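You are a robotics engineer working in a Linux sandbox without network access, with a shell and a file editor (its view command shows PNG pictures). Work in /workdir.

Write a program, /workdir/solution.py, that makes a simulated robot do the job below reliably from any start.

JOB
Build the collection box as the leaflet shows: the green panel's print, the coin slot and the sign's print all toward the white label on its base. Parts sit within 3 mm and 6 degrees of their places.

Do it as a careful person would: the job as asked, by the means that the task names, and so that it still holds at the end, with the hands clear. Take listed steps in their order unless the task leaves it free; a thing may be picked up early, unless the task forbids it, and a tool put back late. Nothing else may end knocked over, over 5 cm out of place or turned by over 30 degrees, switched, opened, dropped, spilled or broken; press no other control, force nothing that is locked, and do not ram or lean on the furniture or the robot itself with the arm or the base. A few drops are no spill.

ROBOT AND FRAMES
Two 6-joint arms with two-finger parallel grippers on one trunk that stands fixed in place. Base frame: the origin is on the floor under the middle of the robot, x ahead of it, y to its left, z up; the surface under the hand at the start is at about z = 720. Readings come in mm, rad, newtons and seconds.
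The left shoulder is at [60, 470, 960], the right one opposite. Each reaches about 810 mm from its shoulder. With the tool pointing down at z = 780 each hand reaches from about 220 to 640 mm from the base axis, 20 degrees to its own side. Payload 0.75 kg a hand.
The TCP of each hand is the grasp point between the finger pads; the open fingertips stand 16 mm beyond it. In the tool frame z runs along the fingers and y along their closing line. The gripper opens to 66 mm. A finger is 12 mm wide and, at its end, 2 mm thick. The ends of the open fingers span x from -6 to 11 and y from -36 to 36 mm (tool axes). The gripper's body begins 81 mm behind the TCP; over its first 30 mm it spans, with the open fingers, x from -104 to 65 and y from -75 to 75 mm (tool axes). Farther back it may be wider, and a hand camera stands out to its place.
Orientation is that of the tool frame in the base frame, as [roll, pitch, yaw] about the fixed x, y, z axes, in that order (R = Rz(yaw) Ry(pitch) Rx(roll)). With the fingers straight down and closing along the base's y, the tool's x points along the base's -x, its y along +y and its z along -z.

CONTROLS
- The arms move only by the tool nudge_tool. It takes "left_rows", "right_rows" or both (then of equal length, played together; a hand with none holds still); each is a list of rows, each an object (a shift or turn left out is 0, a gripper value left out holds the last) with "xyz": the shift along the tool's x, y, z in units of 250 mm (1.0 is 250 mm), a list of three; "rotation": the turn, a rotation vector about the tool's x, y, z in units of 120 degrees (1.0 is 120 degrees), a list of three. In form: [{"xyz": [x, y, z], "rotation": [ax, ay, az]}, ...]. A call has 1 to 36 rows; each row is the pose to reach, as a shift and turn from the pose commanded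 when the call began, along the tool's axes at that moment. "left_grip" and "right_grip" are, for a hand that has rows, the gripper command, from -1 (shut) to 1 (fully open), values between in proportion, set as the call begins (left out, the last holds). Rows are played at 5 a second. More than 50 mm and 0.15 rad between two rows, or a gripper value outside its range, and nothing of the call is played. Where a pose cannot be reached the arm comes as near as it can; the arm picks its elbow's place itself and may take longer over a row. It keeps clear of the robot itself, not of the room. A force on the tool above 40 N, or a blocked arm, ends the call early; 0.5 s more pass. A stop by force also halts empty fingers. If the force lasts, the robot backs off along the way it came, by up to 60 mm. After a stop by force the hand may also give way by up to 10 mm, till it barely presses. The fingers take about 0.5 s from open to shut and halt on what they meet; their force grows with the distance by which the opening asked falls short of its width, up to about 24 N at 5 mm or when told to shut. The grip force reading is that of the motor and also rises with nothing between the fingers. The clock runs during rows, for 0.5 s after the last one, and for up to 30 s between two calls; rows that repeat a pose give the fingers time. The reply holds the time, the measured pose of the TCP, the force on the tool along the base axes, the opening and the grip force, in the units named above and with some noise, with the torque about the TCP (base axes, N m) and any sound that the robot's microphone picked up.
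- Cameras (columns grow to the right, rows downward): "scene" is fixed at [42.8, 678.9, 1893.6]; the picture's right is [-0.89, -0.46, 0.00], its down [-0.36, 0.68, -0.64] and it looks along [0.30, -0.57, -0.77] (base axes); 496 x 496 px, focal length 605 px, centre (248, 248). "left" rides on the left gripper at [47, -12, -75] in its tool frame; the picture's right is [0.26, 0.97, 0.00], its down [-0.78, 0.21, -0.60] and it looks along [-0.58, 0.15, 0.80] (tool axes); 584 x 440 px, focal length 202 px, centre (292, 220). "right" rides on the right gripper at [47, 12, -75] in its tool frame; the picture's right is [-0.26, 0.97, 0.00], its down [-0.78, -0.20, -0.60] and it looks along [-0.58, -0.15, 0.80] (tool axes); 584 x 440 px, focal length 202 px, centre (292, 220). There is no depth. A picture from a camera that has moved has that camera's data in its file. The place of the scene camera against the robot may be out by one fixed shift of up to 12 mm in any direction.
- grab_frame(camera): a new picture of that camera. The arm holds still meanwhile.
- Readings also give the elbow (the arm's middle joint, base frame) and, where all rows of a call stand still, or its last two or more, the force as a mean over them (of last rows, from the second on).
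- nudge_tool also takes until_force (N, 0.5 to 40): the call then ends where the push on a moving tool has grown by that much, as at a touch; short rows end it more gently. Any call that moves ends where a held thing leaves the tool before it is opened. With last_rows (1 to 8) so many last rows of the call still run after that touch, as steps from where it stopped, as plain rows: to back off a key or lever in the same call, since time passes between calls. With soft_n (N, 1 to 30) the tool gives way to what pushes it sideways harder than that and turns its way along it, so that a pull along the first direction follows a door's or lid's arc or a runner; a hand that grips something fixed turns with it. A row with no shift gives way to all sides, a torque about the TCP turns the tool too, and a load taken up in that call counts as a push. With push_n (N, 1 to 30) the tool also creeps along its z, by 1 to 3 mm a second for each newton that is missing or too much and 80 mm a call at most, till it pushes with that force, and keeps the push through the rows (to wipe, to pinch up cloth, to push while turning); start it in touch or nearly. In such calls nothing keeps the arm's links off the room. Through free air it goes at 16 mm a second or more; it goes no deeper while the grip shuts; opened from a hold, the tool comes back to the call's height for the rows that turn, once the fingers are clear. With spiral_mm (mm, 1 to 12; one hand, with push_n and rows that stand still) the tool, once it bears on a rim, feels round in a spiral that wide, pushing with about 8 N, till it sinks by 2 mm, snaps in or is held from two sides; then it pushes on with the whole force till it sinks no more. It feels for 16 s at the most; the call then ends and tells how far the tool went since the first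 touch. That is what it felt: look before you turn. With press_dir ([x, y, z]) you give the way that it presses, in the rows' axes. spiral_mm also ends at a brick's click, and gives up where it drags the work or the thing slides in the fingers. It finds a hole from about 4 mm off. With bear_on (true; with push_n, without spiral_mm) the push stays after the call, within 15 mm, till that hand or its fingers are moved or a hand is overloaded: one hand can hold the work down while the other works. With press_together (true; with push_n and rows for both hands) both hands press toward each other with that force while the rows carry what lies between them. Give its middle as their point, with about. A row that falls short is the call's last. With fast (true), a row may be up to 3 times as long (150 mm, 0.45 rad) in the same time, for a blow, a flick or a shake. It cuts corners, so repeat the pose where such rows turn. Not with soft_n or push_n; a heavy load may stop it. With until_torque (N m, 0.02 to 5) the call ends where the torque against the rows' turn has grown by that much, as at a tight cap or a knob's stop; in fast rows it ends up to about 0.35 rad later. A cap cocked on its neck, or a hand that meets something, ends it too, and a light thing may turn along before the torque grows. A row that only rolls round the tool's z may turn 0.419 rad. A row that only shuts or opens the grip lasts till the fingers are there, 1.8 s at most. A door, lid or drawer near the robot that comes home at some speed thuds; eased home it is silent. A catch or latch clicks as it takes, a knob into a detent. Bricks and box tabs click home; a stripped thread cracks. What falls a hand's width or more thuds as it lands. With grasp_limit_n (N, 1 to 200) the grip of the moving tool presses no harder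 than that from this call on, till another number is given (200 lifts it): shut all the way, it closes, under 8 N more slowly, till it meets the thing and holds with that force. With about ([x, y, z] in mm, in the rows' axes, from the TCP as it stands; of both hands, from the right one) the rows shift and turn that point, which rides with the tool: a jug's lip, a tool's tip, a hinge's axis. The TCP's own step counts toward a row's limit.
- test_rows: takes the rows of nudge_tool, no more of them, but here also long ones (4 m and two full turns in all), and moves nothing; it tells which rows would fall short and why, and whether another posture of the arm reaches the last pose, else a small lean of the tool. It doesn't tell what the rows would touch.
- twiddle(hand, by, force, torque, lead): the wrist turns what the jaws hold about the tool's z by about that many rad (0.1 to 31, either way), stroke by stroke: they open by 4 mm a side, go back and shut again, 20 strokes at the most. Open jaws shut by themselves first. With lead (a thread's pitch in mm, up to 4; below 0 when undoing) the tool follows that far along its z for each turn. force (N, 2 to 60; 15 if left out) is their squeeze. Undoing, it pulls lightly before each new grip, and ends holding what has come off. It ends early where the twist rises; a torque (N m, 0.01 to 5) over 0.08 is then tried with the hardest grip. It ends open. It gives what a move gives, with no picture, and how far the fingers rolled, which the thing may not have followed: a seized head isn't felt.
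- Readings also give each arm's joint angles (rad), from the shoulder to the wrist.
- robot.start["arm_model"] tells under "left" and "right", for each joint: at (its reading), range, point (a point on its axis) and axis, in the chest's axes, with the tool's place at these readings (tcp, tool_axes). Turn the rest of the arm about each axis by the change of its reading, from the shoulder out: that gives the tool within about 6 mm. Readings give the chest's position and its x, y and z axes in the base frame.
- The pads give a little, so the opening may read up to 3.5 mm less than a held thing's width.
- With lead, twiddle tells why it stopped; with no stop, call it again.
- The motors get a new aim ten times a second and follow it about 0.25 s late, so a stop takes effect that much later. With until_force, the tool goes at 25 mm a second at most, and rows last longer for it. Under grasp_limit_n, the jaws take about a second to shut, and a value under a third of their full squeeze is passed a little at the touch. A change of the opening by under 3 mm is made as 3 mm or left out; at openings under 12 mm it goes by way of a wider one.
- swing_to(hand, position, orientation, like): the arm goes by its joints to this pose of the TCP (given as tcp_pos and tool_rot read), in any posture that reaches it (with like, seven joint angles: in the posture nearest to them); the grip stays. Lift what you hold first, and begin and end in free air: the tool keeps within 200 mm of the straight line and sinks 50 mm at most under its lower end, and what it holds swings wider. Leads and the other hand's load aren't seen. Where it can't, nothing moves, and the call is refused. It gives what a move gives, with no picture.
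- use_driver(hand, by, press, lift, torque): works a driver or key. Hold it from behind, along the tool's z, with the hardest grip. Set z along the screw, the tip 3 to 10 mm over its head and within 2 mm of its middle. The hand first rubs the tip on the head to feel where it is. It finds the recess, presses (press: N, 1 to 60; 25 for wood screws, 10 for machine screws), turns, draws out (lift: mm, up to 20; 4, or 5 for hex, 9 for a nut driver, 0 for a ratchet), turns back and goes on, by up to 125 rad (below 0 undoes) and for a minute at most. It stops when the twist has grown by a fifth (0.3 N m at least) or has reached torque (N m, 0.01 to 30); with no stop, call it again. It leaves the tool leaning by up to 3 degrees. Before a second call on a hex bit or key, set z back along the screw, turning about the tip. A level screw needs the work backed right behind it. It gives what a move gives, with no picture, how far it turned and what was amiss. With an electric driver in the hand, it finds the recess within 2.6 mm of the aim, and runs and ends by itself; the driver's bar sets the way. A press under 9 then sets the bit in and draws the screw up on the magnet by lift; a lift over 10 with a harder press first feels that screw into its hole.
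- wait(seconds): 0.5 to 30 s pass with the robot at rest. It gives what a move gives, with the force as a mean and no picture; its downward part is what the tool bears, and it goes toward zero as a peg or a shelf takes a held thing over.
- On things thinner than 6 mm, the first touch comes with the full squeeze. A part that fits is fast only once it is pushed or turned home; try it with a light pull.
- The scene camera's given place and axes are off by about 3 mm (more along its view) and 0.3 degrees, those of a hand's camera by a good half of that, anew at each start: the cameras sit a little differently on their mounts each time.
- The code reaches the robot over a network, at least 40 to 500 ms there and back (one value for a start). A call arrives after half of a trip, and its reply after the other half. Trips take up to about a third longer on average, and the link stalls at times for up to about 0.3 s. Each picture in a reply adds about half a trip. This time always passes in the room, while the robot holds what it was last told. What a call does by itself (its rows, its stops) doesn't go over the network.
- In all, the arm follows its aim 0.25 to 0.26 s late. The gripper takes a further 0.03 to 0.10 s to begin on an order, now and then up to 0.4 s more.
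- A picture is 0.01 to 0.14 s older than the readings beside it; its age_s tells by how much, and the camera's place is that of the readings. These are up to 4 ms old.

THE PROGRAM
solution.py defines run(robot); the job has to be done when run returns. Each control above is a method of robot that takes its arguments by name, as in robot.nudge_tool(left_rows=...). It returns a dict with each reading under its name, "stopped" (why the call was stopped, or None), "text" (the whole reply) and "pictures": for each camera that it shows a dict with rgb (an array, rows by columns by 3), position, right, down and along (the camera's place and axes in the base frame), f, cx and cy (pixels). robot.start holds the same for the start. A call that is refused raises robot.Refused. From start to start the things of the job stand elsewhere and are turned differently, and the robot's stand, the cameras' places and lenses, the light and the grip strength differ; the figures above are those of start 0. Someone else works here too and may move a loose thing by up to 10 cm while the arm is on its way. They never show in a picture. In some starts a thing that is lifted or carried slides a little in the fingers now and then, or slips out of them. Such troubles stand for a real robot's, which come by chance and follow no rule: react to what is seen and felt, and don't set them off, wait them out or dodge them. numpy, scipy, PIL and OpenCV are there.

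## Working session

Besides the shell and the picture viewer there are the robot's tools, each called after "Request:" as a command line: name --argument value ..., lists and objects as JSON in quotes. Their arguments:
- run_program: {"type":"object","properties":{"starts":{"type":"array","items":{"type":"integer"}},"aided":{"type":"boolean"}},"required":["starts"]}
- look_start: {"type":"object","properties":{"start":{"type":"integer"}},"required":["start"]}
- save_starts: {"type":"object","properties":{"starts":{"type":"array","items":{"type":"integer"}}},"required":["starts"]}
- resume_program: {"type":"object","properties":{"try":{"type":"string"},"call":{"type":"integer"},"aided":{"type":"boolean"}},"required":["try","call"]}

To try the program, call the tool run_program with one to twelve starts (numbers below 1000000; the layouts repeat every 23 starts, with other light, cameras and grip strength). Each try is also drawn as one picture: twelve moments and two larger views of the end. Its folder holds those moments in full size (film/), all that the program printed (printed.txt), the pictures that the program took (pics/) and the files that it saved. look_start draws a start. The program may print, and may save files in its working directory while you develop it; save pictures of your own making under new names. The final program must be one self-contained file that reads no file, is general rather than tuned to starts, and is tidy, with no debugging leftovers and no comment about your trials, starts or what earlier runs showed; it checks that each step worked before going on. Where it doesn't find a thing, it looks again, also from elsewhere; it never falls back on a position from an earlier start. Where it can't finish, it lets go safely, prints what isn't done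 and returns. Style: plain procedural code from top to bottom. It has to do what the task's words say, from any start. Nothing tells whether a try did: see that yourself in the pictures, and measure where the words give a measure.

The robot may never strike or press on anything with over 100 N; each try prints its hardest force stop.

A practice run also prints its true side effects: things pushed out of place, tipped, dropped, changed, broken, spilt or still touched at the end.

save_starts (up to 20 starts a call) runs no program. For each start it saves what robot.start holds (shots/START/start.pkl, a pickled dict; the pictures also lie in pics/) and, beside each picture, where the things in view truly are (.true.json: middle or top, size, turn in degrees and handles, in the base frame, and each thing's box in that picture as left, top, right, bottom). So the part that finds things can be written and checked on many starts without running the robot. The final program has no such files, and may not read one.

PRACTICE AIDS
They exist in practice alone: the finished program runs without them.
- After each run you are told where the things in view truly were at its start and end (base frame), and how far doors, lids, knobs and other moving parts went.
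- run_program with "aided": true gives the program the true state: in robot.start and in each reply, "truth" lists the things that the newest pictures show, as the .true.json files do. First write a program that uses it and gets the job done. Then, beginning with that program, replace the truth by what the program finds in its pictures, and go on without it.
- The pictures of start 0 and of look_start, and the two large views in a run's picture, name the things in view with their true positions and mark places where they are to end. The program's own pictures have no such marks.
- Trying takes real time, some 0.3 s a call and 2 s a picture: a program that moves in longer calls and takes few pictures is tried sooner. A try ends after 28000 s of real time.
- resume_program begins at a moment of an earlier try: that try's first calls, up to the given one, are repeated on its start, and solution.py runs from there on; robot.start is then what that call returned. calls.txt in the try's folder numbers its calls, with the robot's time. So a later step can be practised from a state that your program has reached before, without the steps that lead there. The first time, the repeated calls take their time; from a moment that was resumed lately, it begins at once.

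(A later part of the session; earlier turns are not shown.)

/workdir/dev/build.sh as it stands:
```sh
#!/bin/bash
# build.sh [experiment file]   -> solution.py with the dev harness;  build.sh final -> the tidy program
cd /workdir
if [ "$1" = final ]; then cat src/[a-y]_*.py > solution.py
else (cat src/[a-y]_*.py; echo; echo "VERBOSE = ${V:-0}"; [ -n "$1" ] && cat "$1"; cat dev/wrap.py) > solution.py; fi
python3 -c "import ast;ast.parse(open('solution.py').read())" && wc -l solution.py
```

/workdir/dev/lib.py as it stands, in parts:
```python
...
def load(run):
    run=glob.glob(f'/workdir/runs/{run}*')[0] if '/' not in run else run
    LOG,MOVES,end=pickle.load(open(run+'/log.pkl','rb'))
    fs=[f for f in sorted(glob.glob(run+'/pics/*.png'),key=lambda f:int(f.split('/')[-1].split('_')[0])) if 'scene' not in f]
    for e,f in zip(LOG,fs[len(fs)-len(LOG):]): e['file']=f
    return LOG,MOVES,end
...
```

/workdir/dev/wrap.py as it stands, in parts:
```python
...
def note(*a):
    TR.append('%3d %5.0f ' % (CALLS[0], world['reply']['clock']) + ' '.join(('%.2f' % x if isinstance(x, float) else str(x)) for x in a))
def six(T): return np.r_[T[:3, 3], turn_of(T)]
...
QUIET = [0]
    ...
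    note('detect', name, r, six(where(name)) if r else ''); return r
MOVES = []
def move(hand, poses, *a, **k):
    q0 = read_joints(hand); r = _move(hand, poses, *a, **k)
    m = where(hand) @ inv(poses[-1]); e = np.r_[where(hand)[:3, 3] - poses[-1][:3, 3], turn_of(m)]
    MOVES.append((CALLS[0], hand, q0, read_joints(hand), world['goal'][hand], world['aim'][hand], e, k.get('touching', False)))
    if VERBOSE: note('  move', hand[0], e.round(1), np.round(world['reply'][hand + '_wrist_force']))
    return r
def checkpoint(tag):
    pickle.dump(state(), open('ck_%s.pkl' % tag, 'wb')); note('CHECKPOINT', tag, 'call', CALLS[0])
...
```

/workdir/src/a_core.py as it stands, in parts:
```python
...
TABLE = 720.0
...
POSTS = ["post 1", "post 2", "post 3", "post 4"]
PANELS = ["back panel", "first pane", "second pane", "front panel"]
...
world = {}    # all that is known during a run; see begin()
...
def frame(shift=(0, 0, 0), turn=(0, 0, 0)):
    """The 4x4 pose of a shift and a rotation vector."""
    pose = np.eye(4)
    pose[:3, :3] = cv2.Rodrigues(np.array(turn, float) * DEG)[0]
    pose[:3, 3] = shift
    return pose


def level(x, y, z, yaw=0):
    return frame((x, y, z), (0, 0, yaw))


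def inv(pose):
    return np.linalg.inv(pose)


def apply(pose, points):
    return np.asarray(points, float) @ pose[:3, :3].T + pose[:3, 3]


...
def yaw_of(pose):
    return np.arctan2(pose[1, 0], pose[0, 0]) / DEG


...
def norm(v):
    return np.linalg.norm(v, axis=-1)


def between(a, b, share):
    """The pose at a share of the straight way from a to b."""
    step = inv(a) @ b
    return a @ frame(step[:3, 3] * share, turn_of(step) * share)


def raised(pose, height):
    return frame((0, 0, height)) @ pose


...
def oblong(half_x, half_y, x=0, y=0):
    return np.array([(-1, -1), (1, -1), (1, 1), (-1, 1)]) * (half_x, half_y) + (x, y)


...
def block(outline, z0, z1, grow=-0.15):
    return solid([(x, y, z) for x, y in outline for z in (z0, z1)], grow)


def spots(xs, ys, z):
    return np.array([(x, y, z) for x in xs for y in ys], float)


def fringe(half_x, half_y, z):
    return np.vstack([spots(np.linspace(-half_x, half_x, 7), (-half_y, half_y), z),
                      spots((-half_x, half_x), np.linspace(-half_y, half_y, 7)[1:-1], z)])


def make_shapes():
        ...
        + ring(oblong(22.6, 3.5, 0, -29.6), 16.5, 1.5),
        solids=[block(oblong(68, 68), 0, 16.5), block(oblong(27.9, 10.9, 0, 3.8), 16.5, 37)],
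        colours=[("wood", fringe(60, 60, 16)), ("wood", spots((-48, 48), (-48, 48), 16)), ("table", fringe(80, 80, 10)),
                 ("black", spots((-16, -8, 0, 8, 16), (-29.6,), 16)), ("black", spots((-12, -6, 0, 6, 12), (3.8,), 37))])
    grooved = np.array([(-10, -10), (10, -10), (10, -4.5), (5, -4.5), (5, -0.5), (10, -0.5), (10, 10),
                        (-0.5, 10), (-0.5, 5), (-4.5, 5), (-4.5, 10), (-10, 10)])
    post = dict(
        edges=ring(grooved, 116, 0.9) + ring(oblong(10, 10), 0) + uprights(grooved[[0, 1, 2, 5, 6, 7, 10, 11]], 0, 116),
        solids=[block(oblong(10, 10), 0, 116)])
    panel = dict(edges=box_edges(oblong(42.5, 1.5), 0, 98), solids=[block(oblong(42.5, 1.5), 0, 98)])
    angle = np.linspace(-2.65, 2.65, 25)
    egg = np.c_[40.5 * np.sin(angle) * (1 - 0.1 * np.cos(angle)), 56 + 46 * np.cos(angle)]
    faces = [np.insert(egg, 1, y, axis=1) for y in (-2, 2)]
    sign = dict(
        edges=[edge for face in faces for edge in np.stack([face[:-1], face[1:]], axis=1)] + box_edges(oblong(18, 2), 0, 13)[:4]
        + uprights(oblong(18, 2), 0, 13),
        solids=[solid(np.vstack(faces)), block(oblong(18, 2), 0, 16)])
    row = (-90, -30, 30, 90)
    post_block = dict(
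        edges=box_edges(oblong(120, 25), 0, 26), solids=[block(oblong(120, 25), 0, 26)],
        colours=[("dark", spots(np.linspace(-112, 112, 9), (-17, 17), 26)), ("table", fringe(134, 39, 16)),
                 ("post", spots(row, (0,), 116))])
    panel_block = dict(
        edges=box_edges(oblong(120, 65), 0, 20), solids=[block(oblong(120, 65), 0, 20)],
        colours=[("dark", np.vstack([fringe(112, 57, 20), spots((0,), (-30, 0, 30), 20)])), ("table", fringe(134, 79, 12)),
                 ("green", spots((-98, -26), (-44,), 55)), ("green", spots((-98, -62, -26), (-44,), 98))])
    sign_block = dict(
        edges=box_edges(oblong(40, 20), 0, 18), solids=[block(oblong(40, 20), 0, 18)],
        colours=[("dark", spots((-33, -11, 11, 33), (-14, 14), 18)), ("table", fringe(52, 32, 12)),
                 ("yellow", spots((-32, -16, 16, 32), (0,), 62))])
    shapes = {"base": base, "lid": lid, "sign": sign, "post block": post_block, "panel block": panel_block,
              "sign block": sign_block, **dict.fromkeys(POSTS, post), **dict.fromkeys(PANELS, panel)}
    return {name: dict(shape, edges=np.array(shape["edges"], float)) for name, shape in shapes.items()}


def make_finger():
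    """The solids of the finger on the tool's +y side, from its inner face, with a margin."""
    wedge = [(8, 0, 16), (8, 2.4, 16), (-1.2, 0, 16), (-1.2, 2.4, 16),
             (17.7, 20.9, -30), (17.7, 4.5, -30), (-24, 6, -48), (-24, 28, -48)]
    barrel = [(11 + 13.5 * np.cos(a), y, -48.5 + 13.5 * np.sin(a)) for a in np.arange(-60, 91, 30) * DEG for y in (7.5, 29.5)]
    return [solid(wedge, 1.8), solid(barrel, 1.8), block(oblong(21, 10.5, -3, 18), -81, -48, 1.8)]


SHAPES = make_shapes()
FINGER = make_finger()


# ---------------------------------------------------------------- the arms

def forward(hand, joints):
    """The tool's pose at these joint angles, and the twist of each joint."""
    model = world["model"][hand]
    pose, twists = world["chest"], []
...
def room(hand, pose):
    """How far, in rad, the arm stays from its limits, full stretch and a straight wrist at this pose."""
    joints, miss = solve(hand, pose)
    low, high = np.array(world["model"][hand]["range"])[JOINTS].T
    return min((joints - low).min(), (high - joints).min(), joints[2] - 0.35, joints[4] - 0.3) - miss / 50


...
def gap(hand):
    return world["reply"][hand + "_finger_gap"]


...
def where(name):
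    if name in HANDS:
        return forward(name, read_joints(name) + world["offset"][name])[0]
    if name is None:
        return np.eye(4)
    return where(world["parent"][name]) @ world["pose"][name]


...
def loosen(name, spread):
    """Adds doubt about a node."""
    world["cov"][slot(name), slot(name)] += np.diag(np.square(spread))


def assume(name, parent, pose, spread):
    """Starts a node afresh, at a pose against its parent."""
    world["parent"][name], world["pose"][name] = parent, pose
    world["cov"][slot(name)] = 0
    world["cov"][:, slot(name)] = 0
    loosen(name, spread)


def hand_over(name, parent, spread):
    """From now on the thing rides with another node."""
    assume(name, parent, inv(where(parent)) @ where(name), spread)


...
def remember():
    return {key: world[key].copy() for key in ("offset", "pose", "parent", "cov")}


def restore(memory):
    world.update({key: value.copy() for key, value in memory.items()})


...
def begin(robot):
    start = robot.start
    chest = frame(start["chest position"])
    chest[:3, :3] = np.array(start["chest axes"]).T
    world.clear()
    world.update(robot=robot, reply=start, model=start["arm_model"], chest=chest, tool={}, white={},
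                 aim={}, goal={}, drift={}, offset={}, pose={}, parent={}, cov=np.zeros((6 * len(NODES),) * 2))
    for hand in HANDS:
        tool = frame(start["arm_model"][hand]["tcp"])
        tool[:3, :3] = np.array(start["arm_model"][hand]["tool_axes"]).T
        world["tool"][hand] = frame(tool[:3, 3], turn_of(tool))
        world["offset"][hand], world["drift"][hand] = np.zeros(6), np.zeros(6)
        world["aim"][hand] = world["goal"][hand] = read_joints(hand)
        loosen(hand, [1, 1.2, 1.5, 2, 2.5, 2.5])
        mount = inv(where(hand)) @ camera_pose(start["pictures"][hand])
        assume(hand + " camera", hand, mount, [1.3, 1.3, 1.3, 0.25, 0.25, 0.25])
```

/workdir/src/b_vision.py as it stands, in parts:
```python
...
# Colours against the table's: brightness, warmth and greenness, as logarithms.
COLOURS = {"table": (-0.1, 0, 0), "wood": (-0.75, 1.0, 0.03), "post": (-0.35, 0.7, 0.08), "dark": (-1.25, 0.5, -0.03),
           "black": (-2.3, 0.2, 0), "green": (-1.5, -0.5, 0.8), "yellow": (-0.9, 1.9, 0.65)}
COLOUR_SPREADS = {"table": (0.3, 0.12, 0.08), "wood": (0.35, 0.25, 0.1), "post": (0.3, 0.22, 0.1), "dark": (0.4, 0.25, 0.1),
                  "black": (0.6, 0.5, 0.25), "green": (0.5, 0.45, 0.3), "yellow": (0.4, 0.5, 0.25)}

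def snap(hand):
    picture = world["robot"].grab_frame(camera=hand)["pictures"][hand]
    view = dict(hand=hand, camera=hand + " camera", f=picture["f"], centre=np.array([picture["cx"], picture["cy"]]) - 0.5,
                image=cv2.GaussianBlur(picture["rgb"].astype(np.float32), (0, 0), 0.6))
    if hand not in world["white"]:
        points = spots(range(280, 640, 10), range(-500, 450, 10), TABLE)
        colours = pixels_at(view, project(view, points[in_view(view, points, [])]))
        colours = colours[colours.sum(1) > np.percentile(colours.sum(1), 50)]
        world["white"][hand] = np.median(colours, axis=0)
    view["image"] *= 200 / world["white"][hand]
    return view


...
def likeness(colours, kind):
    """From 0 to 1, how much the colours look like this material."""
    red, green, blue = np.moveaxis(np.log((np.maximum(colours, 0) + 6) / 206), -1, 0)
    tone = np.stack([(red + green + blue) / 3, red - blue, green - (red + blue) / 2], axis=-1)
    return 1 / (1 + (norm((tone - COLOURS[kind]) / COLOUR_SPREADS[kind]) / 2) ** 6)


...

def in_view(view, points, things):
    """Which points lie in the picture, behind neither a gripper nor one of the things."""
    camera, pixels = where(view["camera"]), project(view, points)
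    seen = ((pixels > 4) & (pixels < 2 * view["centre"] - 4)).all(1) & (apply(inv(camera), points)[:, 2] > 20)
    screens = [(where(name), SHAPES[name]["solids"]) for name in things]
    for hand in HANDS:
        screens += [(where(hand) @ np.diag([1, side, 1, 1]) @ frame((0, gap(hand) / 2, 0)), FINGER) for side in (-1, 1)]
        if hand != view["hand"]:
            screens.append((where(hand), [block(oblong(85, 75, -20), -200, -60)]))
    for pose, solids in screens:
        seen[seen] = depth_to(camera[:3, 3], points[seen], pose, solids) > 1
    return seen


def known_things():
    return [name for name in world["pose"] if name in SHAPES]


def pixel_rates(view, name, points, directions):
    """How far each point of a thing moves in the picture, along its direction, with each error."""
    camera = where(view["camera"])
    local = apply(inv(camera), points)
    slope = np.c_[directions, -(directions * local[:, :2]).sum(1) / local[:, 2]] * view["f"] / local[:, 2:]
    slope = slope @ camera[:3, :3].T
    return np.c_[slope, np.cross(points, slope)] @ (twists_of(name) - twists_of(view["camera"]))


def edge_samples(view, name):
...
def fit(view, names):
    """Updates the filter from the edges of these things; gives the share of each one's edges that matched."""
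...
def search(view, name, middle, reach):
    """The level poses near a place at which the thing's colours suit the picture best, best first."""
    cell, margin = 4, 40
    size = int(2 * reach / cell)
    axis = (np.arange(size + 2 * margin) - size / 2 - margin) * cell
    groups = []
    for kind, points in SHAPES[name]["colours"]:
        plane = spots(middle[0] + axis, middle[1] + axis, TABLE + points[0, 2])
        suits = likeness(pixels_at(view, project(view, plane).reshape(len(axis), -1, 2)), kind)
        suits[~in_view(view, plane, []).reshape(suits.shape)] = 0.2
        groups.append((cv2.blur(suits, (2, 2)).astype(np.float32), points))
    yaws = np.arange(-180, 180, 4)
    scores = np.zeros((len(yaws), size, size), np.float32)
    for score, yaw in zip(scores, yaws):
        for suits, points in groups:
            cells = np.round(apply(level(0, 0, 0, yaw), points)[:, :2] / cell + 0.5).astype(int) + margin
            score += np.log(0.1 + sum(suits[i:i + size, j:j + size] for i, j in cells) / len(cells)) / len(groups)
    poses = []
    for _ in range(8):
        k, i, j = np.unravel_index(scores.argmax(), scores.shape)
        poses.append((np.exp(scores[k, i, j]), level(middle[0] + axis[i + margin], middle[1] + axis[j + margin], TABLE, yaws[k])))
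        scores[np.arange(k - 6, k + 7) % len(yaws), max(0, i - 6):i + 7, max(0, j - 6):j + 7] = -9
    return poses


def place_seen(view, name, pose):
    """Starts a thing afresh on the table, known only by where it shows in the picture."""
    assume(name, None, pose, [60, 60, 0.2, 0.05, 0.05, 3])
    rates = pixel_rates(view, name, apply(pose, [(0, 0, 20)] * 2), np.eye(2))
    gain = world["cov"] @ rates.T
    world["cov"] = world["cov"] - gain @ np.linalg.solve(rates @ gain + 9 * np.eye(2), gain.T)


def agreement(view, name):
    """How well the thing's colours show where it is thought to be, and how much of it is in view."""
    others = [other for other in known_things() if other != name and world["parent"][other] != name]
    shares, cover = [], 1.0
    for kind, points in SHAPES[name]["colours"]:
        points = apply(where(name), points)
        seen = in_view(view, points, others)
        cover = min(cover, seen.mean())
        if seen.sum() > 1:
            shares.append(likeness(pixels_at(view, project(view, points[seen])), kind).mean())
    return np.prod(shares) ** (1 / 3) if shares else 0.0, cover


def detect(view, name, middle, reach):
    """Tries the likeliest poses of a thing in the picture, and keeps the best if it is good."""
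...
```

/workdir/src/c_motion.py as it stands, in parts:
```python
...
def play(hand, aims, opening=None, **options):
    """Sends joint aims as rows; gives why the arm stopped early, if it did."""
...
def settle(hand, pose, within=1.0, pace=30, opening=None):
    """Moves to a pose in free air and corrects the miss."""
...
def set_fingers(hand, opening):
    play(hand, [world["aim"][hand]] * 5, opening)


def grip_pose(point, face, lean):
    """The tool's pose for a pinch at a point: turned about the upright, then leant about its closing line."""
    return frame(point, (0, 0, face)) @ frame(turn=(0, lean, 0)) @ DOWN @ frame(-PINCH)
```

View /workdir/dev/m.png

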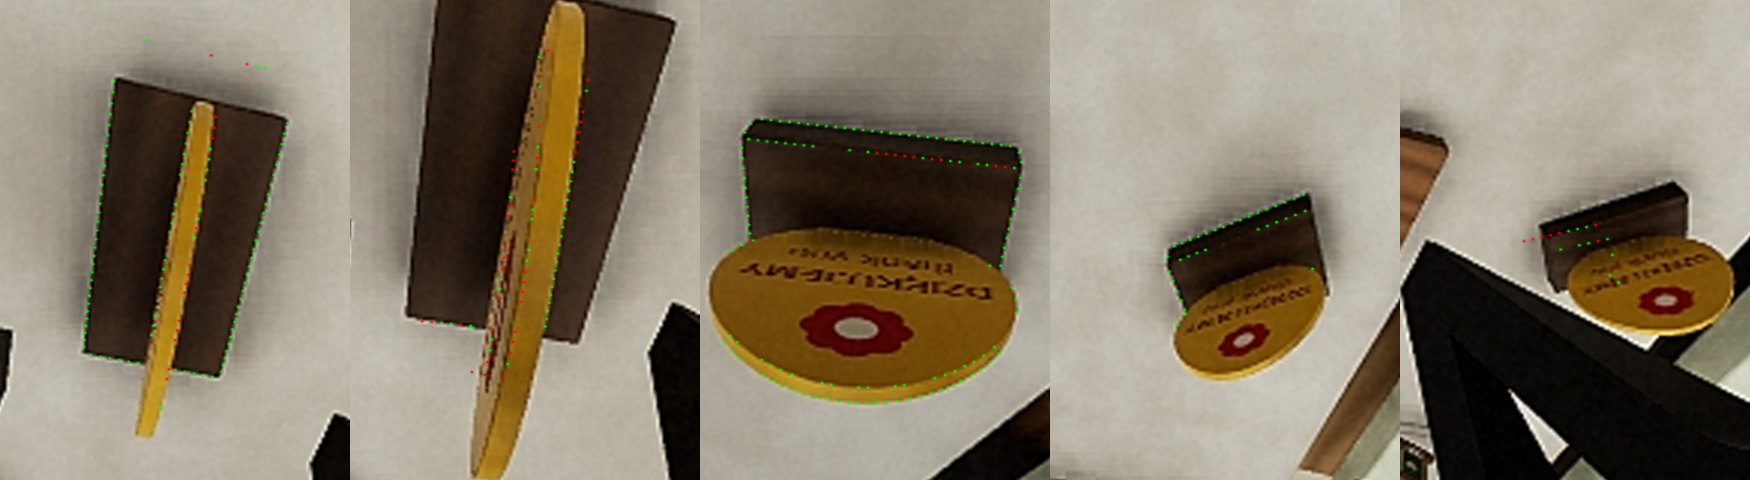

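```bash
cd /workdir/src; python3 - <<'E'
s=open('b_vision.py').read()
a=s.index('COLOURS = {'); b=s.index('def snap')
s=s[:a]+'''COLOURS = {"table": ((-0.1, 0, 0), (0.3, 0.12, 0.08)),
           "wood": ((-0.8, 0.9, 0.03), (0.35, 0.25, 0.1)),
           "post": ((-0.35, 0.65, 0.08), (0.3, 0.22, 0.1)),
           "dark": ((-1.45, 0.55, 0), (0.4, 0.3, 0.1)),
           "hole": ((-2.8, 0.9, 0), (0.65, 0.9, 0.5)),
           "green": ((-2.0, -0.1, 0.95), (0.5, 0.4, 0.25)),
           "yellow": ((-1.1, 1.9, 0.6), (0.4, 0.5, 0.25))}


'''+s[b:]
s=s.replace("norm((tone - COLOURS[kind]) / COLOUR_SPREADS[kind])","norm((tone - COLOURS[kind][0]) / COLOURS[kind][1])")
s=s.replace('''def in_view(view, points, things):
    """Which points lie in the picture, behind neither a gripper nor one of the things."""''','''def in_view(view, points, things, slack=0):
    """Which points lie in the picture, and at most slack mm behind a gripper or one of the things."""''')
s=s.replace("points[seen], pose, solids) > 1\n","points[seen], pose, solids) > 1 - slack / norm(points[seen] - camera[:3, 3])\n")
s=s.replace('''    others = [other for other in known_things() if other != name and world["parent"][other] != name]
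''','').replace('''        seen = in_view(view, points, others)
        cover = min(cover, seen.mean())
''','''        cover = min(cover, in_view(view, points, []).mean())
        seen = in_view(view, points, known_things(), 12)
''')
s=s.replace('''    assume(name, None, pose, [60, 60, 0.2, 0.05, 0.05, 3])
''','''    assume(name, None, pose, [60, 60, 0.2, 0.05, 0.05, 3])
    for part, (holder, stand, spread) in STOCK.items():
        if holder == name and part not in world["pose"]:
            assume(part, name, stand, spread)
''')
open('b_vision.py','w').write(s)
s=open('a_core.py').read()
s=s.replace('"black"','"hole"').replace('oblong(40, 20)','oblong(40, 22)').replace('(1 - 0.1 * np.cos(angle)), 56 + 46 *','(1 - 0.14 * np.cos(angle)), 58 + 44 *')
s=s.replace('''FINGER = make_finger()
''','''FINGER = make_finger()

# Where each part stands in its holder, and how loosely.
STOCK = {name: ("post block", level(x, 0, 6), [0.4, 0.4, 0.2, 0.4, 0.4, 0.7]) for name, x in zip(POSTS, (-90, -30, 30, 90))}
STOCK.update({name: ("panel block", level(x, y, 6), [0.6, 0.6, 0.2, 2.2, 0.1, 0.4])
              for name, (x, y) in zip(PANELS, [(-62, 44), (62, -44), (62, 44), (-62, -44)])})
STOCK["sign"] = ("sign block", level(0, 0, 5), [0.6, 0.5, 0.2, 2.7, 0.3, 0.7])
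''')
open('a_core.py','w').write(s)
E
cat > d_job.py <<'E'


# ---------------------------------------------------------------- finding

# Where each hand looks over the table from: x, y, z of its pinch, its turn and its lean.
LOOKOUTS = {"left": [(330, 90, 1000, 0, -22), (340, 280, 1000, 0, -18), (330, 60, 1000, 0, -4), (400, 120, 980, -20, -32)],
            "right": [(330, -330, 1020, 0, -22), (330, -330, 1020, 0, -2), (330, -130, 1000, 10, -22), (400, -300, 1000, 0, -32)]}
CLEAR = 875    # the height at which fingertips and what they carry pass over the parts


def survey(hand, names):
    for x, y, z, face, lean in LOOKOUTS[hand]:
        move(hand, [grip_pose((x, y, z), face, lean)])
        view = snap(hand)
        for name in names:
            if name not in world["pose"]:
                detect(view, name, (470, y), 300)
        if all(name in world["pose"] for name in names):
            return True
    return False


def look(hand, *names):
    return fit(snap(hand), names)[0]


def best_grip(options):
    """Of (hand, grip, lean, poses of the thing), the hand and grip that reach all poses with the least lean."""
    best, best_worth = None, -np.inf
    for hand, grip, lean, poses in sorted(options, key=lambda option: abs(option[2])):
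        cost = 0.008 * abs(lean) + 0.01 * max(0, -lean - 8)
        if 0.4 - cost > best_worth:
            margin = min(room(hand, pose @ grip) for pose in poses)
            if margin > 0.05 and min(margin, 0.4) - cost > best_worth:
                best, best_worth = (hand, grip), min(margin, 0.4) - cost
    return best


def free_place():
    """A place for the base that both arms reach, with a clear way there."""
    start = where("base")
    others = np.vstack([apply(where(name), fringe(x, y, 0)) for name, x, y in
                        (("lid", 68, 68), ("post block", 120, 25), ("panel block", 120, 65))])
    best, best_cost = None, np.inf
    for x in range(365, 440, 10):
        for y in range(-110, 40, 10):
            goal = level(x, y, TABLE, yaw_of(start))
            clear = min(abs(apply(inv(between(start, goal, share)), others)[:, :2]).max(1).min() - 72 for share in (0.3, 0.6, 1))
            cost = np.hypot(x - 365, y + 45) + 4 * max(0, 35 - clear)
            if cost < best_cost:
                best, best_cost = goal, cost
    return best


def draw_base_near():
    start, goal = where("base"), free_place()
    options = [(hand, level(0, 0, 0, side) @ grip_pose((x, 65.2, 24), face, lean) @ frame((0.8, 0, 8)), lean, (raised(start, 50), start, goal))
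               for hand in HANDS for side in (0, 90, 180, 270) for x in (-48, 48) for face in (0, 180) for lean in (0, 12, -12, 24, -24)]
    hand, grip = best_grip(options)
    note("drag", hand, six(goal), six(grip))
    move(hand, [raised(where("base") @ grip, 150)], opening=28)
    look(hand, "base")
    for height in (50, 22):
        settle(hand, where("base") @ grip @ frame((0, 0, -height)), 1.5)
        look(hand, "base")
    settle(hand, where("base") @ grip @ frame((0, 0, -12)), 1.0, 6)
    move(hand, [where("base") @ grip], 4)
    set_fingers(hand, 0)
    note("gap", gap(hand))
    hand_over("base", hand, [1, 1, 1, 1, 1, 1])
    move(hand, [goal @ inv(world["pose"]["base"])], 12, touching=True)
    end = where("base")
    assume("base", None, level(end[0, 3], end[1, 3], TABLE, yaw_of(end)), [3, 3, 0.2, 0.05, 0.05, 3])
    move(hand, [where(hand)], opening=28)
    move(hand, [where(hand) @ frame((0, 0, -30))], 10)
    move(hand, [raised(where(hand), 130)])
    look(hand, "base")
    return hand


def read_grooves(view, name):
    """Turns the post's frame so that its grooves lie where the picture shows them."""
    memory, tried = remember(), []
    for yaw in (0, 90, 180, 270):
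        world["pose"][name] = world["pose"][name] @ level(0, 0, 0, yaw)
        shares, score = fit(view, [name, "post block"])
        tried.append((shares[name], remember()))
        restore(memory)
    restore(max(tried, key=lambda entry: entry[0])[1])


def tipped(corner, shift, tilt):
    """A part's pose against its place: tilted down toward one of its lower corners, and that corner shifted."""
    corner = np.array([*corner, 0.0])
    return frame(corner + shift, (-np.sign(corner[1]) * tilt[1], np.sign(corner[0]) * tilt[0], 0)) @ frame(-corner)
E
cat > ../dev/x2.py <<'E'
PL = {i: level(x, y, 6, a) for i, (x, y, a) in enumerate([(-48, -48, 0), (48, -48, 90), (48, 48, 180), (-48, 48, 270)])}
def rel(name, place): return six(inv(where("base") @ place) @ where(name)).round(1)
def one_post(name, place, tilt=5):
    hand = "right"
    opts = [where("post block") @ grip_pose(world["pose"][name][:3, 3] + (0, 0, 150), f, 0) for f in (0, 180)]
    move(hand, [max(opts, key=lambda p: room(hand, p))], opening=38)
    loosen("post block", [2, 2, 0, 0, 0, 1])
    view = snap(hand); fit(view, ["post block"]); read_grooves(view, name)
    target = where("base") @ place
    faces = [f for f in (0, 90, 180, 270) if abs((world["pose"][name] @ level(0, 0, 0, f))[0, 0]) > 0.7]
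    _, grip = best_grip([(hand, grip_pose((-2.5 * (f % 180 == 0), -2.5 * (f % 180 == 90), 50), f, lean), lean, (raised(where(name), 125), where(name), target, raised(target, 100))) for f in faces for lean in (0, 8, -8, 16)])
    note(name, 'stand', six(world["pose"][name]), 'grip', six(grip))
    settle(hand, raised(where(name) @ grip, 85), 2); look(hand, name, "post block")
    settle(hand, raised(where(name) @ grip, 12), 1.5, 15); look(hand, name, "post block")
    settle(hand, where(name) @ grip, 1, 5)
    set_fingers(hand, 0); note('gap', gap(hand))
    stand = where(name); hand_over(name, hand, [1, 1, 0.5, 2, 1, 1])
    move(hand, [raised(where(hand), 28)], 6, touching=True); move(hand, [raised(where(hand), 110)])
    look(hand, name); note('in hand', six(grip @ world["pose"][name]))
    toward = apply(inv(target), (60, -470, 960))[:2]; s = np.sign(toward); c = 10 * s
    def at(inset, h, t): return where("base") @ place @ tipped(c, (*(-s * inset), 18 + h), (t, t)) @ inv(world["pose"][name])
    move(hand, [at(2.5, 110, tilt)]); look(hand, "base", name)
    move(hand, [at(2.5, 25, tilt)], 15); look(hand, "base", name)
    settle(hand, at(2.5, 5, tilt), 1.2, 5); look(hand, "base", name); note('hover', rel(name, place))
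    settle(hand, at(2.5, 4, tilt), 1.0, 3)
    checkpoint(name[-1])
    for step in ([(2.5, -4, tilt)], [(-4, -6, tilt)], [(-2, -12, tilt)], [(0, -16, 0), (0, -26, 0)]):
        move(hand, [at(*a) for a in step], 2, touching=True)
        b = rel(name, place); loosen("base", [1, 1, 0, 0, 0, .5]); m = world["pose"][name].copy(); loosen(name, [.5, .5, .5, 1, 1, .3]); look(hand, "base", name); note('step', step, b, rel(name, place))
    r = robot_push(hand, 12); look(hand, "base", name); note('pushed', rel(name, place))
    move(hand, [where(hand)], opening=38)
    hand_over(name, "base", [.5, .5, .5, 1, 1, 1])
    move(hand, [raised(where(hand), 85)], 15); look(hand, "base", name); note('left', rel(name, place))
    move(hand, [raised(where(hand), 25)])
def robot_push(hand, n):
    world["aim"][hand] = world["aim"][hand]
    play(hand, [world["aim"][hand]] * 12, push_n=n); note(world["reply"]["text"][:700].replace("\n", " | "))
def run(robot):
    begin(robot)
    survey("left", ["base", "lid"]); move("left", [grip_pose((330, 250, 1000), 0, -10)]); survey("right", ["post block", "panel block"])
    hand = draw_base_near()
    if hand == "left": move("left", [grip_pose((330, 250, 1000), 0, -10)])
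    order = sorted(PL, key=lambda i: -norm((where("base") @ PL[i])[:2, 3] - (60, -470)))
    for name, i in zip(POSTS, order): one_post(name, PL[i])
    checkpoint('posts')
E
cd ../dev; V=0 ./build.sh dev/x2.py
```

```text
848 solution.py
```

Request:
run_program --starts '[0]' --aided true

```text
start 0: the program ran to its end; ended at 344 s after 195 calls; force stops 0; side effects: none; picture: runs/010_start0/film.png
truly, at the start (base frame, mm): collection box base middle [518.0, -82.0, 732.0], turned -53.0 degrees; grooved post middle [325.0, -234.0, 784.0], turned 105.0 degrees; grooved post middle [340.0, -292.0, 784.0], turned -165.0 degrees; grooved post middle [356.0, -350.0, 784.0], turned 105.0 degrees; grooved post middle [371.0, -408.0, 784.0], turned 15.0 degrees; front panel middle [511.0, -339.0, 775.0], turned -82.0 degrees; side pane middle [529.0, -462.0, 775.0], turned -82.0 degrees; back panel middle [600.0, -326.0, 775.0], turned -82.0 degrees; side pane middle [614.0, -449.0, 775.0], turned -82.0 degrees; slotted lid middle [469.0, 123.0, 738.0], turned -92.0 degrees; egg-shaped sign middle [441.0, 325.0, 776.0], turned -54.0 degrees; post block middle [348.0, -321.0, 733.0], turned -75.0 degrees; panel block middle [562.0, -394.0, 730.0], turned -82.0 degrees; cross arm middle [540.0, -600.0, 771.0], turned 0.0 degrees; branch stand middle [540.0, -600.0, 759.0], turned -90.0 degrees; candelabrum stem middle [470.0, -685.0, 772.0], turned -90.0 degrees
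truly, at the end (base frame, mm): collection box base middle [395.0, -103.0, 732.0], turned -96.0 degrees; grooved post middle [511.0, -9.0, 743.0], turned 130.0 degrees; grooved post middle [393.0, -150.0, 754.0], turned 39.0 degrees; front panel middle [511.0, -339.0, 775.0], turned -82.0 degrees; side pane middle [529.0, -462.0, 775.0], turned -82.0 degrees; back panel middle [600.0, -326.0, 775.0], turned -82.0 degrees; side pane middle [614.0, -449.0, 775.0], turned -82.0 degrees; slotted lid middle [469.0, 123.0, 738.0], turned -92.0 degrees; egg-shaped sign middle [441.0, 325.0, 776.0], turned -54.0 degrees; post block middle [353.0, -326.0, 733.0], turned -75.0 degrees; sign block middle [443.0, 326.0, 729.0], turned -54.0 degrees; panel block middle [562.0, -394.0, 730.0], turned -82.0 degrees; rooster cart leaflet middle [771.0, -270.0, 853.0], turned 90.0 degrees
```

```bash
cd /workdir/runs; cut -c1-330 010_start0/trace.txt | head -70
```

```text
  2     3 detect base True [534.81 -58.83 720.    -0.     0.   -49.06]
  2     3 detect lid True [472.24 143.08 719.99  -0.     0.   -87.8 ]
  5    10 detect post block True [ 355.11 -322.66  720.      0.     -0.    -75.44]
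  5    10 detect panel block True [ 559.01 -392.45  720.01    0.     -0.    -83.16]
  5    10 drag right [365.   -50.   720.     0.     0.   -49.18] [ 45.3 -65.2  32.  180.   -0.    0. ]
  7    20 fit r base=0.52(9.9)
  9    23 fit r base=0.49(0.7)
 14    28 fit r base=0.47(1.9)
 19    37 gap 0.00
 24    47 fit r base=0.17(4.5)
 26    50 fit r post block=0.91(1.1)
 26    50 fit r post 1=0.66(0.7) post block=0.91(0.6)
 26    50 fit r post 1=0.74(0.6) post block=0.91(0.6)
 26    50 fit r post 1=0.88(0.5) post block=0.91(0.5)
 26    50 fit r post 1=0.65(0.4) post block=0.91(0.4)
 26    50 post 1 stand [ -90.06    0.2     6.05    0.17   -0.13 -179.66] grip [ -3.74   0.    66.33 179.56  -0.   -12.56]
 29    60 fit r post 1=0.95(2.9) post block=0.94(2.9)
 32    64 fit r post 1=0.92(1.4) post block=0.95(1.3)
 37    72 gap 19.20
 40    77 fit r post 1=0.92(0.9)
 40    77 in hand [ 0.98 -0.15 -0.36  0.19 -0.86  0.23]
 42    83 fit r base=0.12(3.7) post 1=0.93(0.2)
 44    86 fit r base=0.13(0.9) post 1=0.93(0.1)
 46    89 fit r base=0.16(1.3) post 1=0.92(0.1)
 46    89 hover [-2.5 -0.3 25.3 -4.8  5.2 -0.1]
 48    92 CHECKPOINT 1 call 48
 50    94 fit r base=0.16(2.3) post 1=0.89(0.2)
 50    94 step [(2.5, -4, 5)] [-3.2 -2.7 17.6 -5.   5.2 -0.1] [-0.8 -2.  16.4 -4.9  5.   0.5]
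 52    97 fit r base=0.16(0.9) post 1=0.91(0.1)
 52    97 step [(-4, -6, 5)] [ 4.2  2.5 11.6 -5.3  4.8 -0.1] [ 4.5  1.4 12.1 -5.4  4.8  0.2]
 54   100 fit r base=0.15(1.6) post 1=0.89(0.1)
 54   100 step [(-2, -12, 5)] [ 0.6  2.7  7.9 -5.   5.3 -0.1] [ 0.   4.1  8.2 -5.   5.2 -0.2]
 56   106 fit r base=0.25(1.1) post 1=0.94(0.2)
 56   106 step [(0, -16, 0), (0, -26, 0)] [-0.8  0.7 -7.1 -0.2  0.2 -0.3] [-0.9 -0.7 -6.5 -0.3  0.2  0.2]
 57   109 clock: 109.4 | left_tcp_pos: [326.7, 247.5, 1016.8] | left_tool_rot: [-3.114, 0.164, -3.133] | left_wrist_force: [6.0, -7.1, 2.2] | left_mean force: [5.9, -6.68, 1.91] | left_ft_torque: [0.13, 0.04, 0.12] | left_finger_gap: 66.0 | left_finger_force: 0.0 | left_joint angles: [0.747, -0.119, 0.0, 1.861, -0.096, 1.262, 0.
 58   109 fit r base=0.15(0.3) post 1=0.44(0.2)
 58   109 pushed [ -8.5  -2.  -10.2  -0.4   1.4   0.5]
 61   115 fit r base=0.18(1.3) post 1=0.93(1.5)
 61   115 left [ -8.1  -2.3 -10.5   0.5   2.1  -0. ]
 64   122 fit r post block=0.92(3.4)
 64   122 fit r post 2=0.68(0.8) post block=0.93(0.6)
 64   122 fit r post 2=0.80(0.8) post block=0.93(0.7)
 64   122 fit r post 2=0.80(0.6) post block=0.93(0.4)
 64   122 fit r post 2=0.94(0.6) post block=0.93(0.4)
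 64   122 post 2 stand [-30.01   0.39   6.03  -0.09  -0.15 -89.9 ] grip [ -0.    -3.74  66.33 123.13 123.13  -8.61]
 66   124 fit r post 2=0.94(0.9) post block=0.93(0.9)
 70   129 fit r post 2=0.94(2.1) post block=0.92(2.1)
 72   134 gap 19.10
 75   138 fit r post 2=0.95(0.6)
 75   138 in hand [ 0.39 -0.33  0.52  0.08 -0.27 -0.09]
 77   143 fit r base=0.24(2.2) post 2=0.97(0.2)
 79   146 fit r base=0.16(1.9) post 2=0.97(0.1)
 84   153 fit r base=0.10(1.0) post 2=0.92(0.0)
 84   153 hover [ 2.1 -1.3 22.4 -4.6 -5.1 -0.1]
 86   156 CHECKPOINT 2 call 86
 88   158 fit r base=0.12(1.3) post 2=0.93(0.1)
 88   158 step [(2.5, -4, 5)] [ 2.6 -4.  19.5 -5.6 -5.  -0.1] [ 1.5 -3.8 19.8 -5.5 -5.1  0.1]
 90   161 fit r base=0.13(1.0) post 2=0.92(0.1)
 90   161 step [(-4, -6, 5)] [-0.6  0.1 20.7 -6.2 -5.2  0.2] [-0.2  1.1 21.  -6.3 -5.2  0.1]
 92   164 fit r base=0.15(1.3) post 2=0.89(1.0)
 92   164 step [(-2, -12, 5)] [-0.6 -2.1 20.9 -6.3 -5.2  0. ] [-1.1  0.1 20.3 -4.2 -4.5 -0.1]
 94   168 fit r base=0.18(0.8) post 2=0.47(0.7)
 94   168 step [(0, -16, 0), (0, -26, 0)] [ -1.  -15.3  16.   -3.3  -0.1  -0.1] [ -0.4 -14.7  16.3  -4.5   0.4  -0.4]
 95   172 clock: 172.0 | left_tcp_pos: [326.7, 247.5, 1016.8] | left_tool_rot: [-3.114, 0.164, -3.133] | left_wrist_force: [6.0, -6.0, 1.6] | left_mean force: [5.76, -6.67, 1.89] | left_ft_torque: [0.1, 0.06, 0.07] | left_finger_gap: 66.0 | left_finger_force: 0.1 | left_joint angles: [0.747, -0.119, 0.0, 1.861, -0.096, 1.262, 0.
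 96   172 fit r base=0.18(0.3) post 2=0.53(0.3)
 96   172 pushed [ -0.4 -14.3  16.6  -4.4   0.4  -0.8]
 99   177 fit r base=0.12(1.6) post 2=0.49(1.7)
 99   177 left [  0.  -13.5  17.6  -3.5  -0.1  -1.9]
102   184 fit r post block=0.87(2.3)
102   184 fit r post 3=0.67(0.8) post block=0.87(0.6)
```

View /workdir/runs/010_start0/film.png

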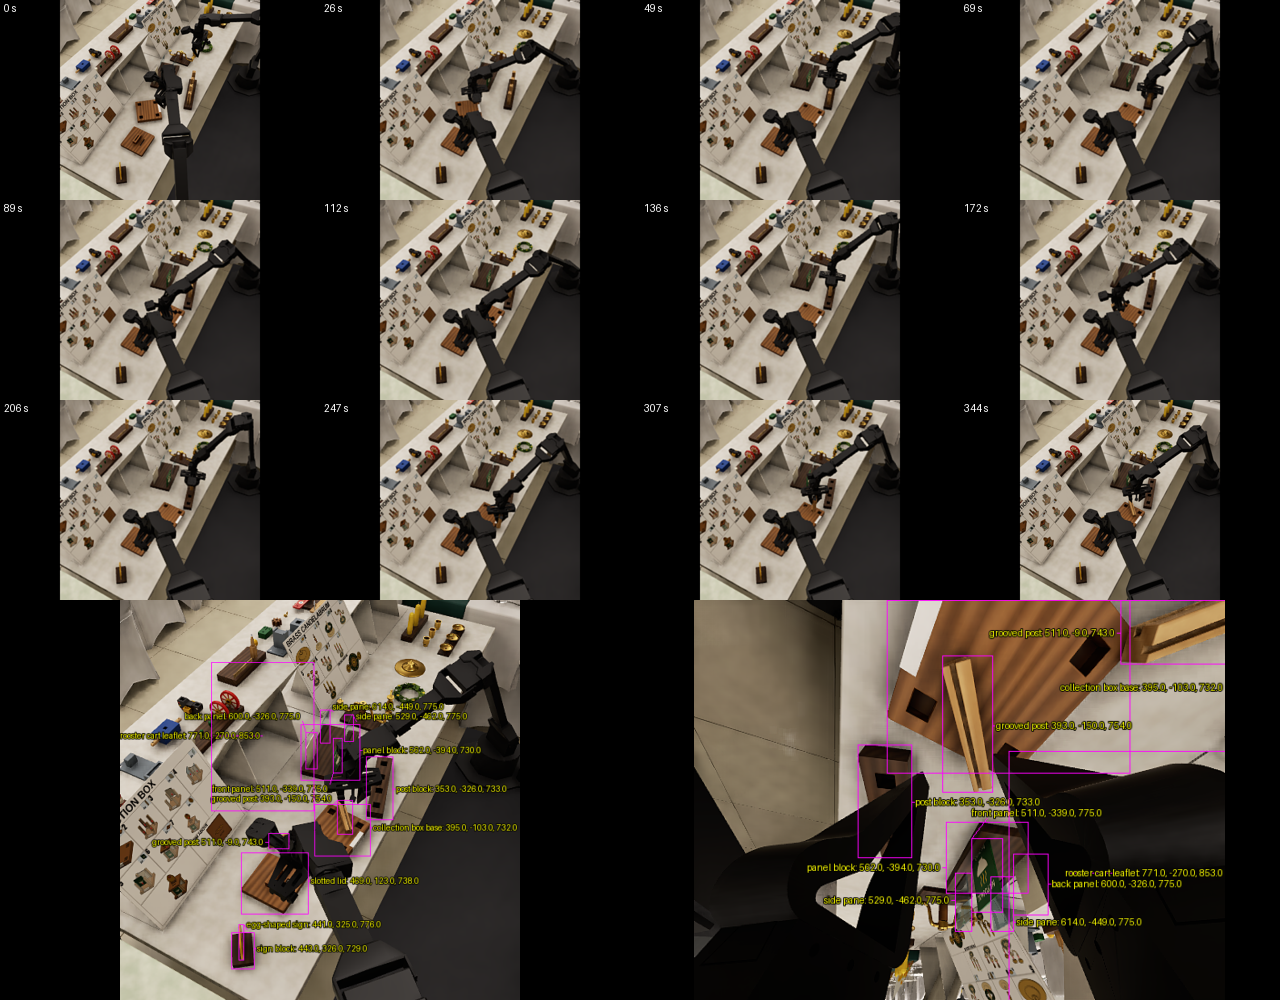

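```bash
cd /workdir/src; python3 - <<'E'
s=open('a_core.py').read()
s=s.replace('''("table", fringe(134, 39, 16)),
                 ("post", spots(row, (0,), 116))])''','''("table", fringe(134, 39, 16))])''')
s=s.replace('''    row = (-90, -30, 30, 90)\n''','')
s=s.replace('''("table", fringe(134, 79, 12)),
                 ("green", spots((-98, -26), (-44,), 55)), ("green", spots((-98, -62, -26), (-44,), 98))])''','''("table", fringe(134, 79, 12))])''')
s=s.replace('''("table", fringe(52, 32, 12)),
                 ("yellow", spots((-32, -16, 16, 32), (0,), 62))])''','''("table", fringe(52, 32, 12))])''')
s=s.replace('''        solids=[block(oblong(10, 10), 0, 116)])''','''        solids=[block(oblong(10, 10), 0, 116)], colours=[("post", spots((-3, 3), (-3, 3), 116))])''')
s=s.replace('''solids=[block(oblong(42.5, 1.5), 0, 98)])''','''solids=[block(oblong(42.5, 1.5), 0, 98)], colours=[])
    green = [("green", spots((-37, -33, 33, 37), (0,), 50)), ("green", spots((-36, -12, 12, 36), (0,), 90))]''')
s=s.replace('''block(oblong(18, 2), 0, 16)])''','''block(oblong(18, 2), 0, 16)],
        colours=[("yellow", spots((-32, -24, 24, 32), (0,), 60))])''')
s=s.replace('''**dict.fromkeys(PANELS, panel)}''','''**dict.fromkeys(PANELS, panel),
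              "front panel": dict(panel, colours=green)}''')
s=s.replace('''[1.3, 1.3, 1.3, 0.25, 0.25, 0.25])
''','''[1.3, 1.3, 1.3, 0.25, 0.25, 0.25])
    for name in SHAPES:
        assume(name, *STOCK.get(name, (None, NOWHERE, np.zeros(6))))
''')
s=s.replace('''STOCK["sign"] = ''','''NOWHERE = level(0, 0, -9999)    # the pose of a thing that has not been found
STOCK["sign"] = ''')
open('a_core.py','w').write(s)
s=open('b_vision.py').read()
s=s.replace('''    for part, (holder, stand, spread) in STOCK.items():
        if holder == name and part not in world["pose"]:
            assume(part, name, stand, spread)
''','')
s=s.replace('''def known_things():
    return [name for name in world["pose"] if name in SHAPES]
''','''def known_things():
    return [name for name in SHAPES if where(name)[2, 3] > 0]


def riders(name):
    return [other for other in SHAPES if world["parent"][other] == name]


def colour_spots(name):
    """Where which colour shows, on the thing and on the parts that stand in it."""
    return SHAPES[name]["colours"] + [(kind, apply(world["pose"][part], points))
                                      for part in riders(name) for kind, points in SHAPES[part]["colours"]]
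''')
s=s.replace('for kind, points in SHAPES[name]["colours"]:','for kind, points in colour_spots(name):')
s+='''

def confirm(view, name, *others):
    """Fits a thing where it is thought to be; undoes that if the picture does not bear it out."""
    memory = remember()
    share = fit(view, [name, *others])[0][name]
    if share > 0.6 and share * agreement(view, name)[0] > 0.5:
        return True
    restore(memory)
    return False
'''
open('b_vision.py','w').write(s)
s=open('d_job.py').read()
s=s.replace('''        for name in names:
            if name not in world["pose"]:
                detect(view, name, (470, y), 300)
        if all(name in world["pose"] for name in names):
            return True''','''        names = [name for name in names if not detect(view, name, (470, y), 300)]
        if "base" in known_things():
            confirm(view, "base")
        if not names:
            return True''')
s=s.replace('''def survey(hand, names):
''','''def survey(hand, names):
    for name in names:
        assume(name, None, NOWHERE, np.zeros(6))
''')
s=s.replace('''    move(hand, [raised(where("base") @ grip, 150)], opening=28)
    look(hand, "base")
''','''    move(hand, [raised(where("base") @ grip, 150)], opening=28)
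    loosen("base", [4, 4, 0, 0, 0, 2])
    assert confirm(snap(hand), "base")
''').replace('''    note("gap", gap(hand))
''','''    note("gap", gap(hand)); assert gap(hand) > 10
''').replace('''    look(hand, "base")
    return hand''','''    assert confirm(snap(hand), "base")
    return hand''')
open('d_job.py','w').write(s)
s=open('../dev/wrap.py').read()
s=s.replace("MOVES = []","""_agreement = agreement
def agreement(view, name):
    r = _agreement(view, name)
    if not QUIET[0]: TR[-1] += ' col %.2f/%.1f' % r
    return r
MOVES = []""")
open('../dev/wrap.py','w').write(s)
s=open('../dev/x2.py').read()
s=s.replace('''note(world["reply"]["text"][:700].replace("\\n", " | "))''','''note([l for l in world["reply"]["text"].split("\\n") if not l.startswith(("left", "chest", "right_t", "right_j", "right_e"))])''')
s=s.replace('''    move(hand, [at(2.5, 25, tilt)], 15); look(hand, "base", name)''','''    move(hand, [at(2.5, 25, tilt)], 15); assert confirm(snap(hand), "base", name)''')
open('../dev/x2.py','w').write(s)
E
cd ../dev; python3 - <<'E'
import pickle
LOG=pickle.load(open('../runs/010_start0/log.pkl','rb'))[0]
seen={}
for e in LOG:
    for t in e['truth'] or []: seen[t['name']]=t['size']
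print(seen)
E
V=0 ./build.sh dev/x2.py
```

```text
{'collection box base': [144.0, 145.0, 25.0], 'grooved post': [20.0, 20.0, 116.0], 'front panel': [85.0, 3.0, 98.0], 'side pane': [85.0, 3.0, 98.0], 'back panel': [85.0, 3.0, 98.0], 'slotted lid': [136.0, 136.0, 37.0], 'egg-shaped sign': [81.0, 4.0, 102.0], 'post block': [240.0, 50.0, 26.0], 'panel block': [240.0, 130.0, 20.0], 'cross arm': [198.0, 26.0, 62.0], 'branch stand': [80.0, 140.0, 78.0], 'candelabrum stem': [29.0, 29.0, 104.0], 'sign block': [80.0, 50.0, 18.0], 'rooster cart leaflet': [420.0, 193.0, 265.0], 'collection box leaflet': [420.0, 193.0, 265.0]}
875 solution.py
```

Request:
run_program --starts '[0]' --aided true

```text
start 0: the program ran to its end; ended at 145 s after 80 calls; force stops 0; side effects: alms post1 is still touched; picture: runs/011_start0/film.png
truly, at the start (base frame, mm): collection box base middle [518.0, -82.0, 732.0], turned -53.0 degrees; grooved post middle [325.0, -234.0, 784.0], turned 105.0 degrees; grooved post middle [340.0, -292.0, 784.0], turned -165.0 degrees; grooved post middle [356.0, -350.0, 784.0], turned 105.0 degrees; grooved post middle [371.0, -408.0, 784.0], turned 15.0 degrees; front panel middle [511.0, -339.0, 775.0], turned -82.0 degrees; side pane middle [529.0, -462.0, 775.0], turned -82.0 degrees; back panel middle [600.0, -326.0, 775.0], turned -82.0 degrees; side pane middle [614.0, -449.0, 775.0], turned -82.0 degrees; slotted lid middle [469.0, 123.0, 738.0], turned -92.0 degrees; egg-shaped sign middle [441.0, 325.0, 776.0], turned -54.0 degrees; post block middle [348.0, -321.0, 733.0], turned -75.0 degrees; panel block middle [562.0, -394.0, 730.0], turned -82.0 degrees; cross arm middle [540.0, -600.0, 771.0], turned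 0.0 degrees; branch stand middle [540.0, -600.0, 759.0], turned -90.0 degrees; candelabrum stem middle [470.0, -685.0, 772.0], turned -90.0 degrees
truly, at the end (base frame, mm): collection box base middle [395.0, -91.0, 732.0], turned -55.0 degrees; grooved post middle [407.0, -24.0, 786.0], turned -145.0 degrees; grooved post middle [463.0, -107.0, 830.0], turned 125.0 degrees; grooved post middle [355.0, -350.0, 784.0], turned 105.0 degrees; grooved post middle [370.0, -408.0, 784.0], turned 15.0 degrees; front panel middle [511.0, -339.0, 775.0], turned -82.0 degrees; side pane middle [529.0, -462.0, 775.0], turned -82.0 degrees; back panel middle [600.0, -326.0, 775.0], turned -82.0 degrees; side pane middle [614.0, -449.0, 775.0], turned -82.0 degrees; slotted lid middle [469.0, 123.0, 738.0], turned -92.0 degrees; egg-shaped sign middle [441.0, 325.0, 776.0], turned -54.0 degrees; post block middle [347.0, -321.0, 733.0], turned -75.0 degrees; sign block middle [443.0, 326.0, 729.0], turned -54.0 degrees; panel block middle [562.0, -394.0, 730.0], turned -82.0 degrees; rooster cart leaflet middle [771.0, -270.0, 853.0], turned 90.0 degrees; collection box leaflet middle [757.0, 171.0, 853.0], turned -88.0 degrees
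Traceback (most recent call last):
  File "solution.py", line 870, in run
    _run(Proxy(robot))
    ~~~~^^^^^^^^^^^^^^
  File "solution.py", line 810, in run
    for name, i in zip(POSTS, order): one_post(name, PL[i])
                                      ~~~~~~~~^^^^^^^^^^^^^
  File "solution.py", line 789, in one_post
    move(hand, [at(2.5, 25, tilt)], 15); assert confirm(snap(hand), "base", name)
                                                ~~~~~~~^^^^^^^^^^^^^^^^^^^^^^^^^^
AssertionError
```

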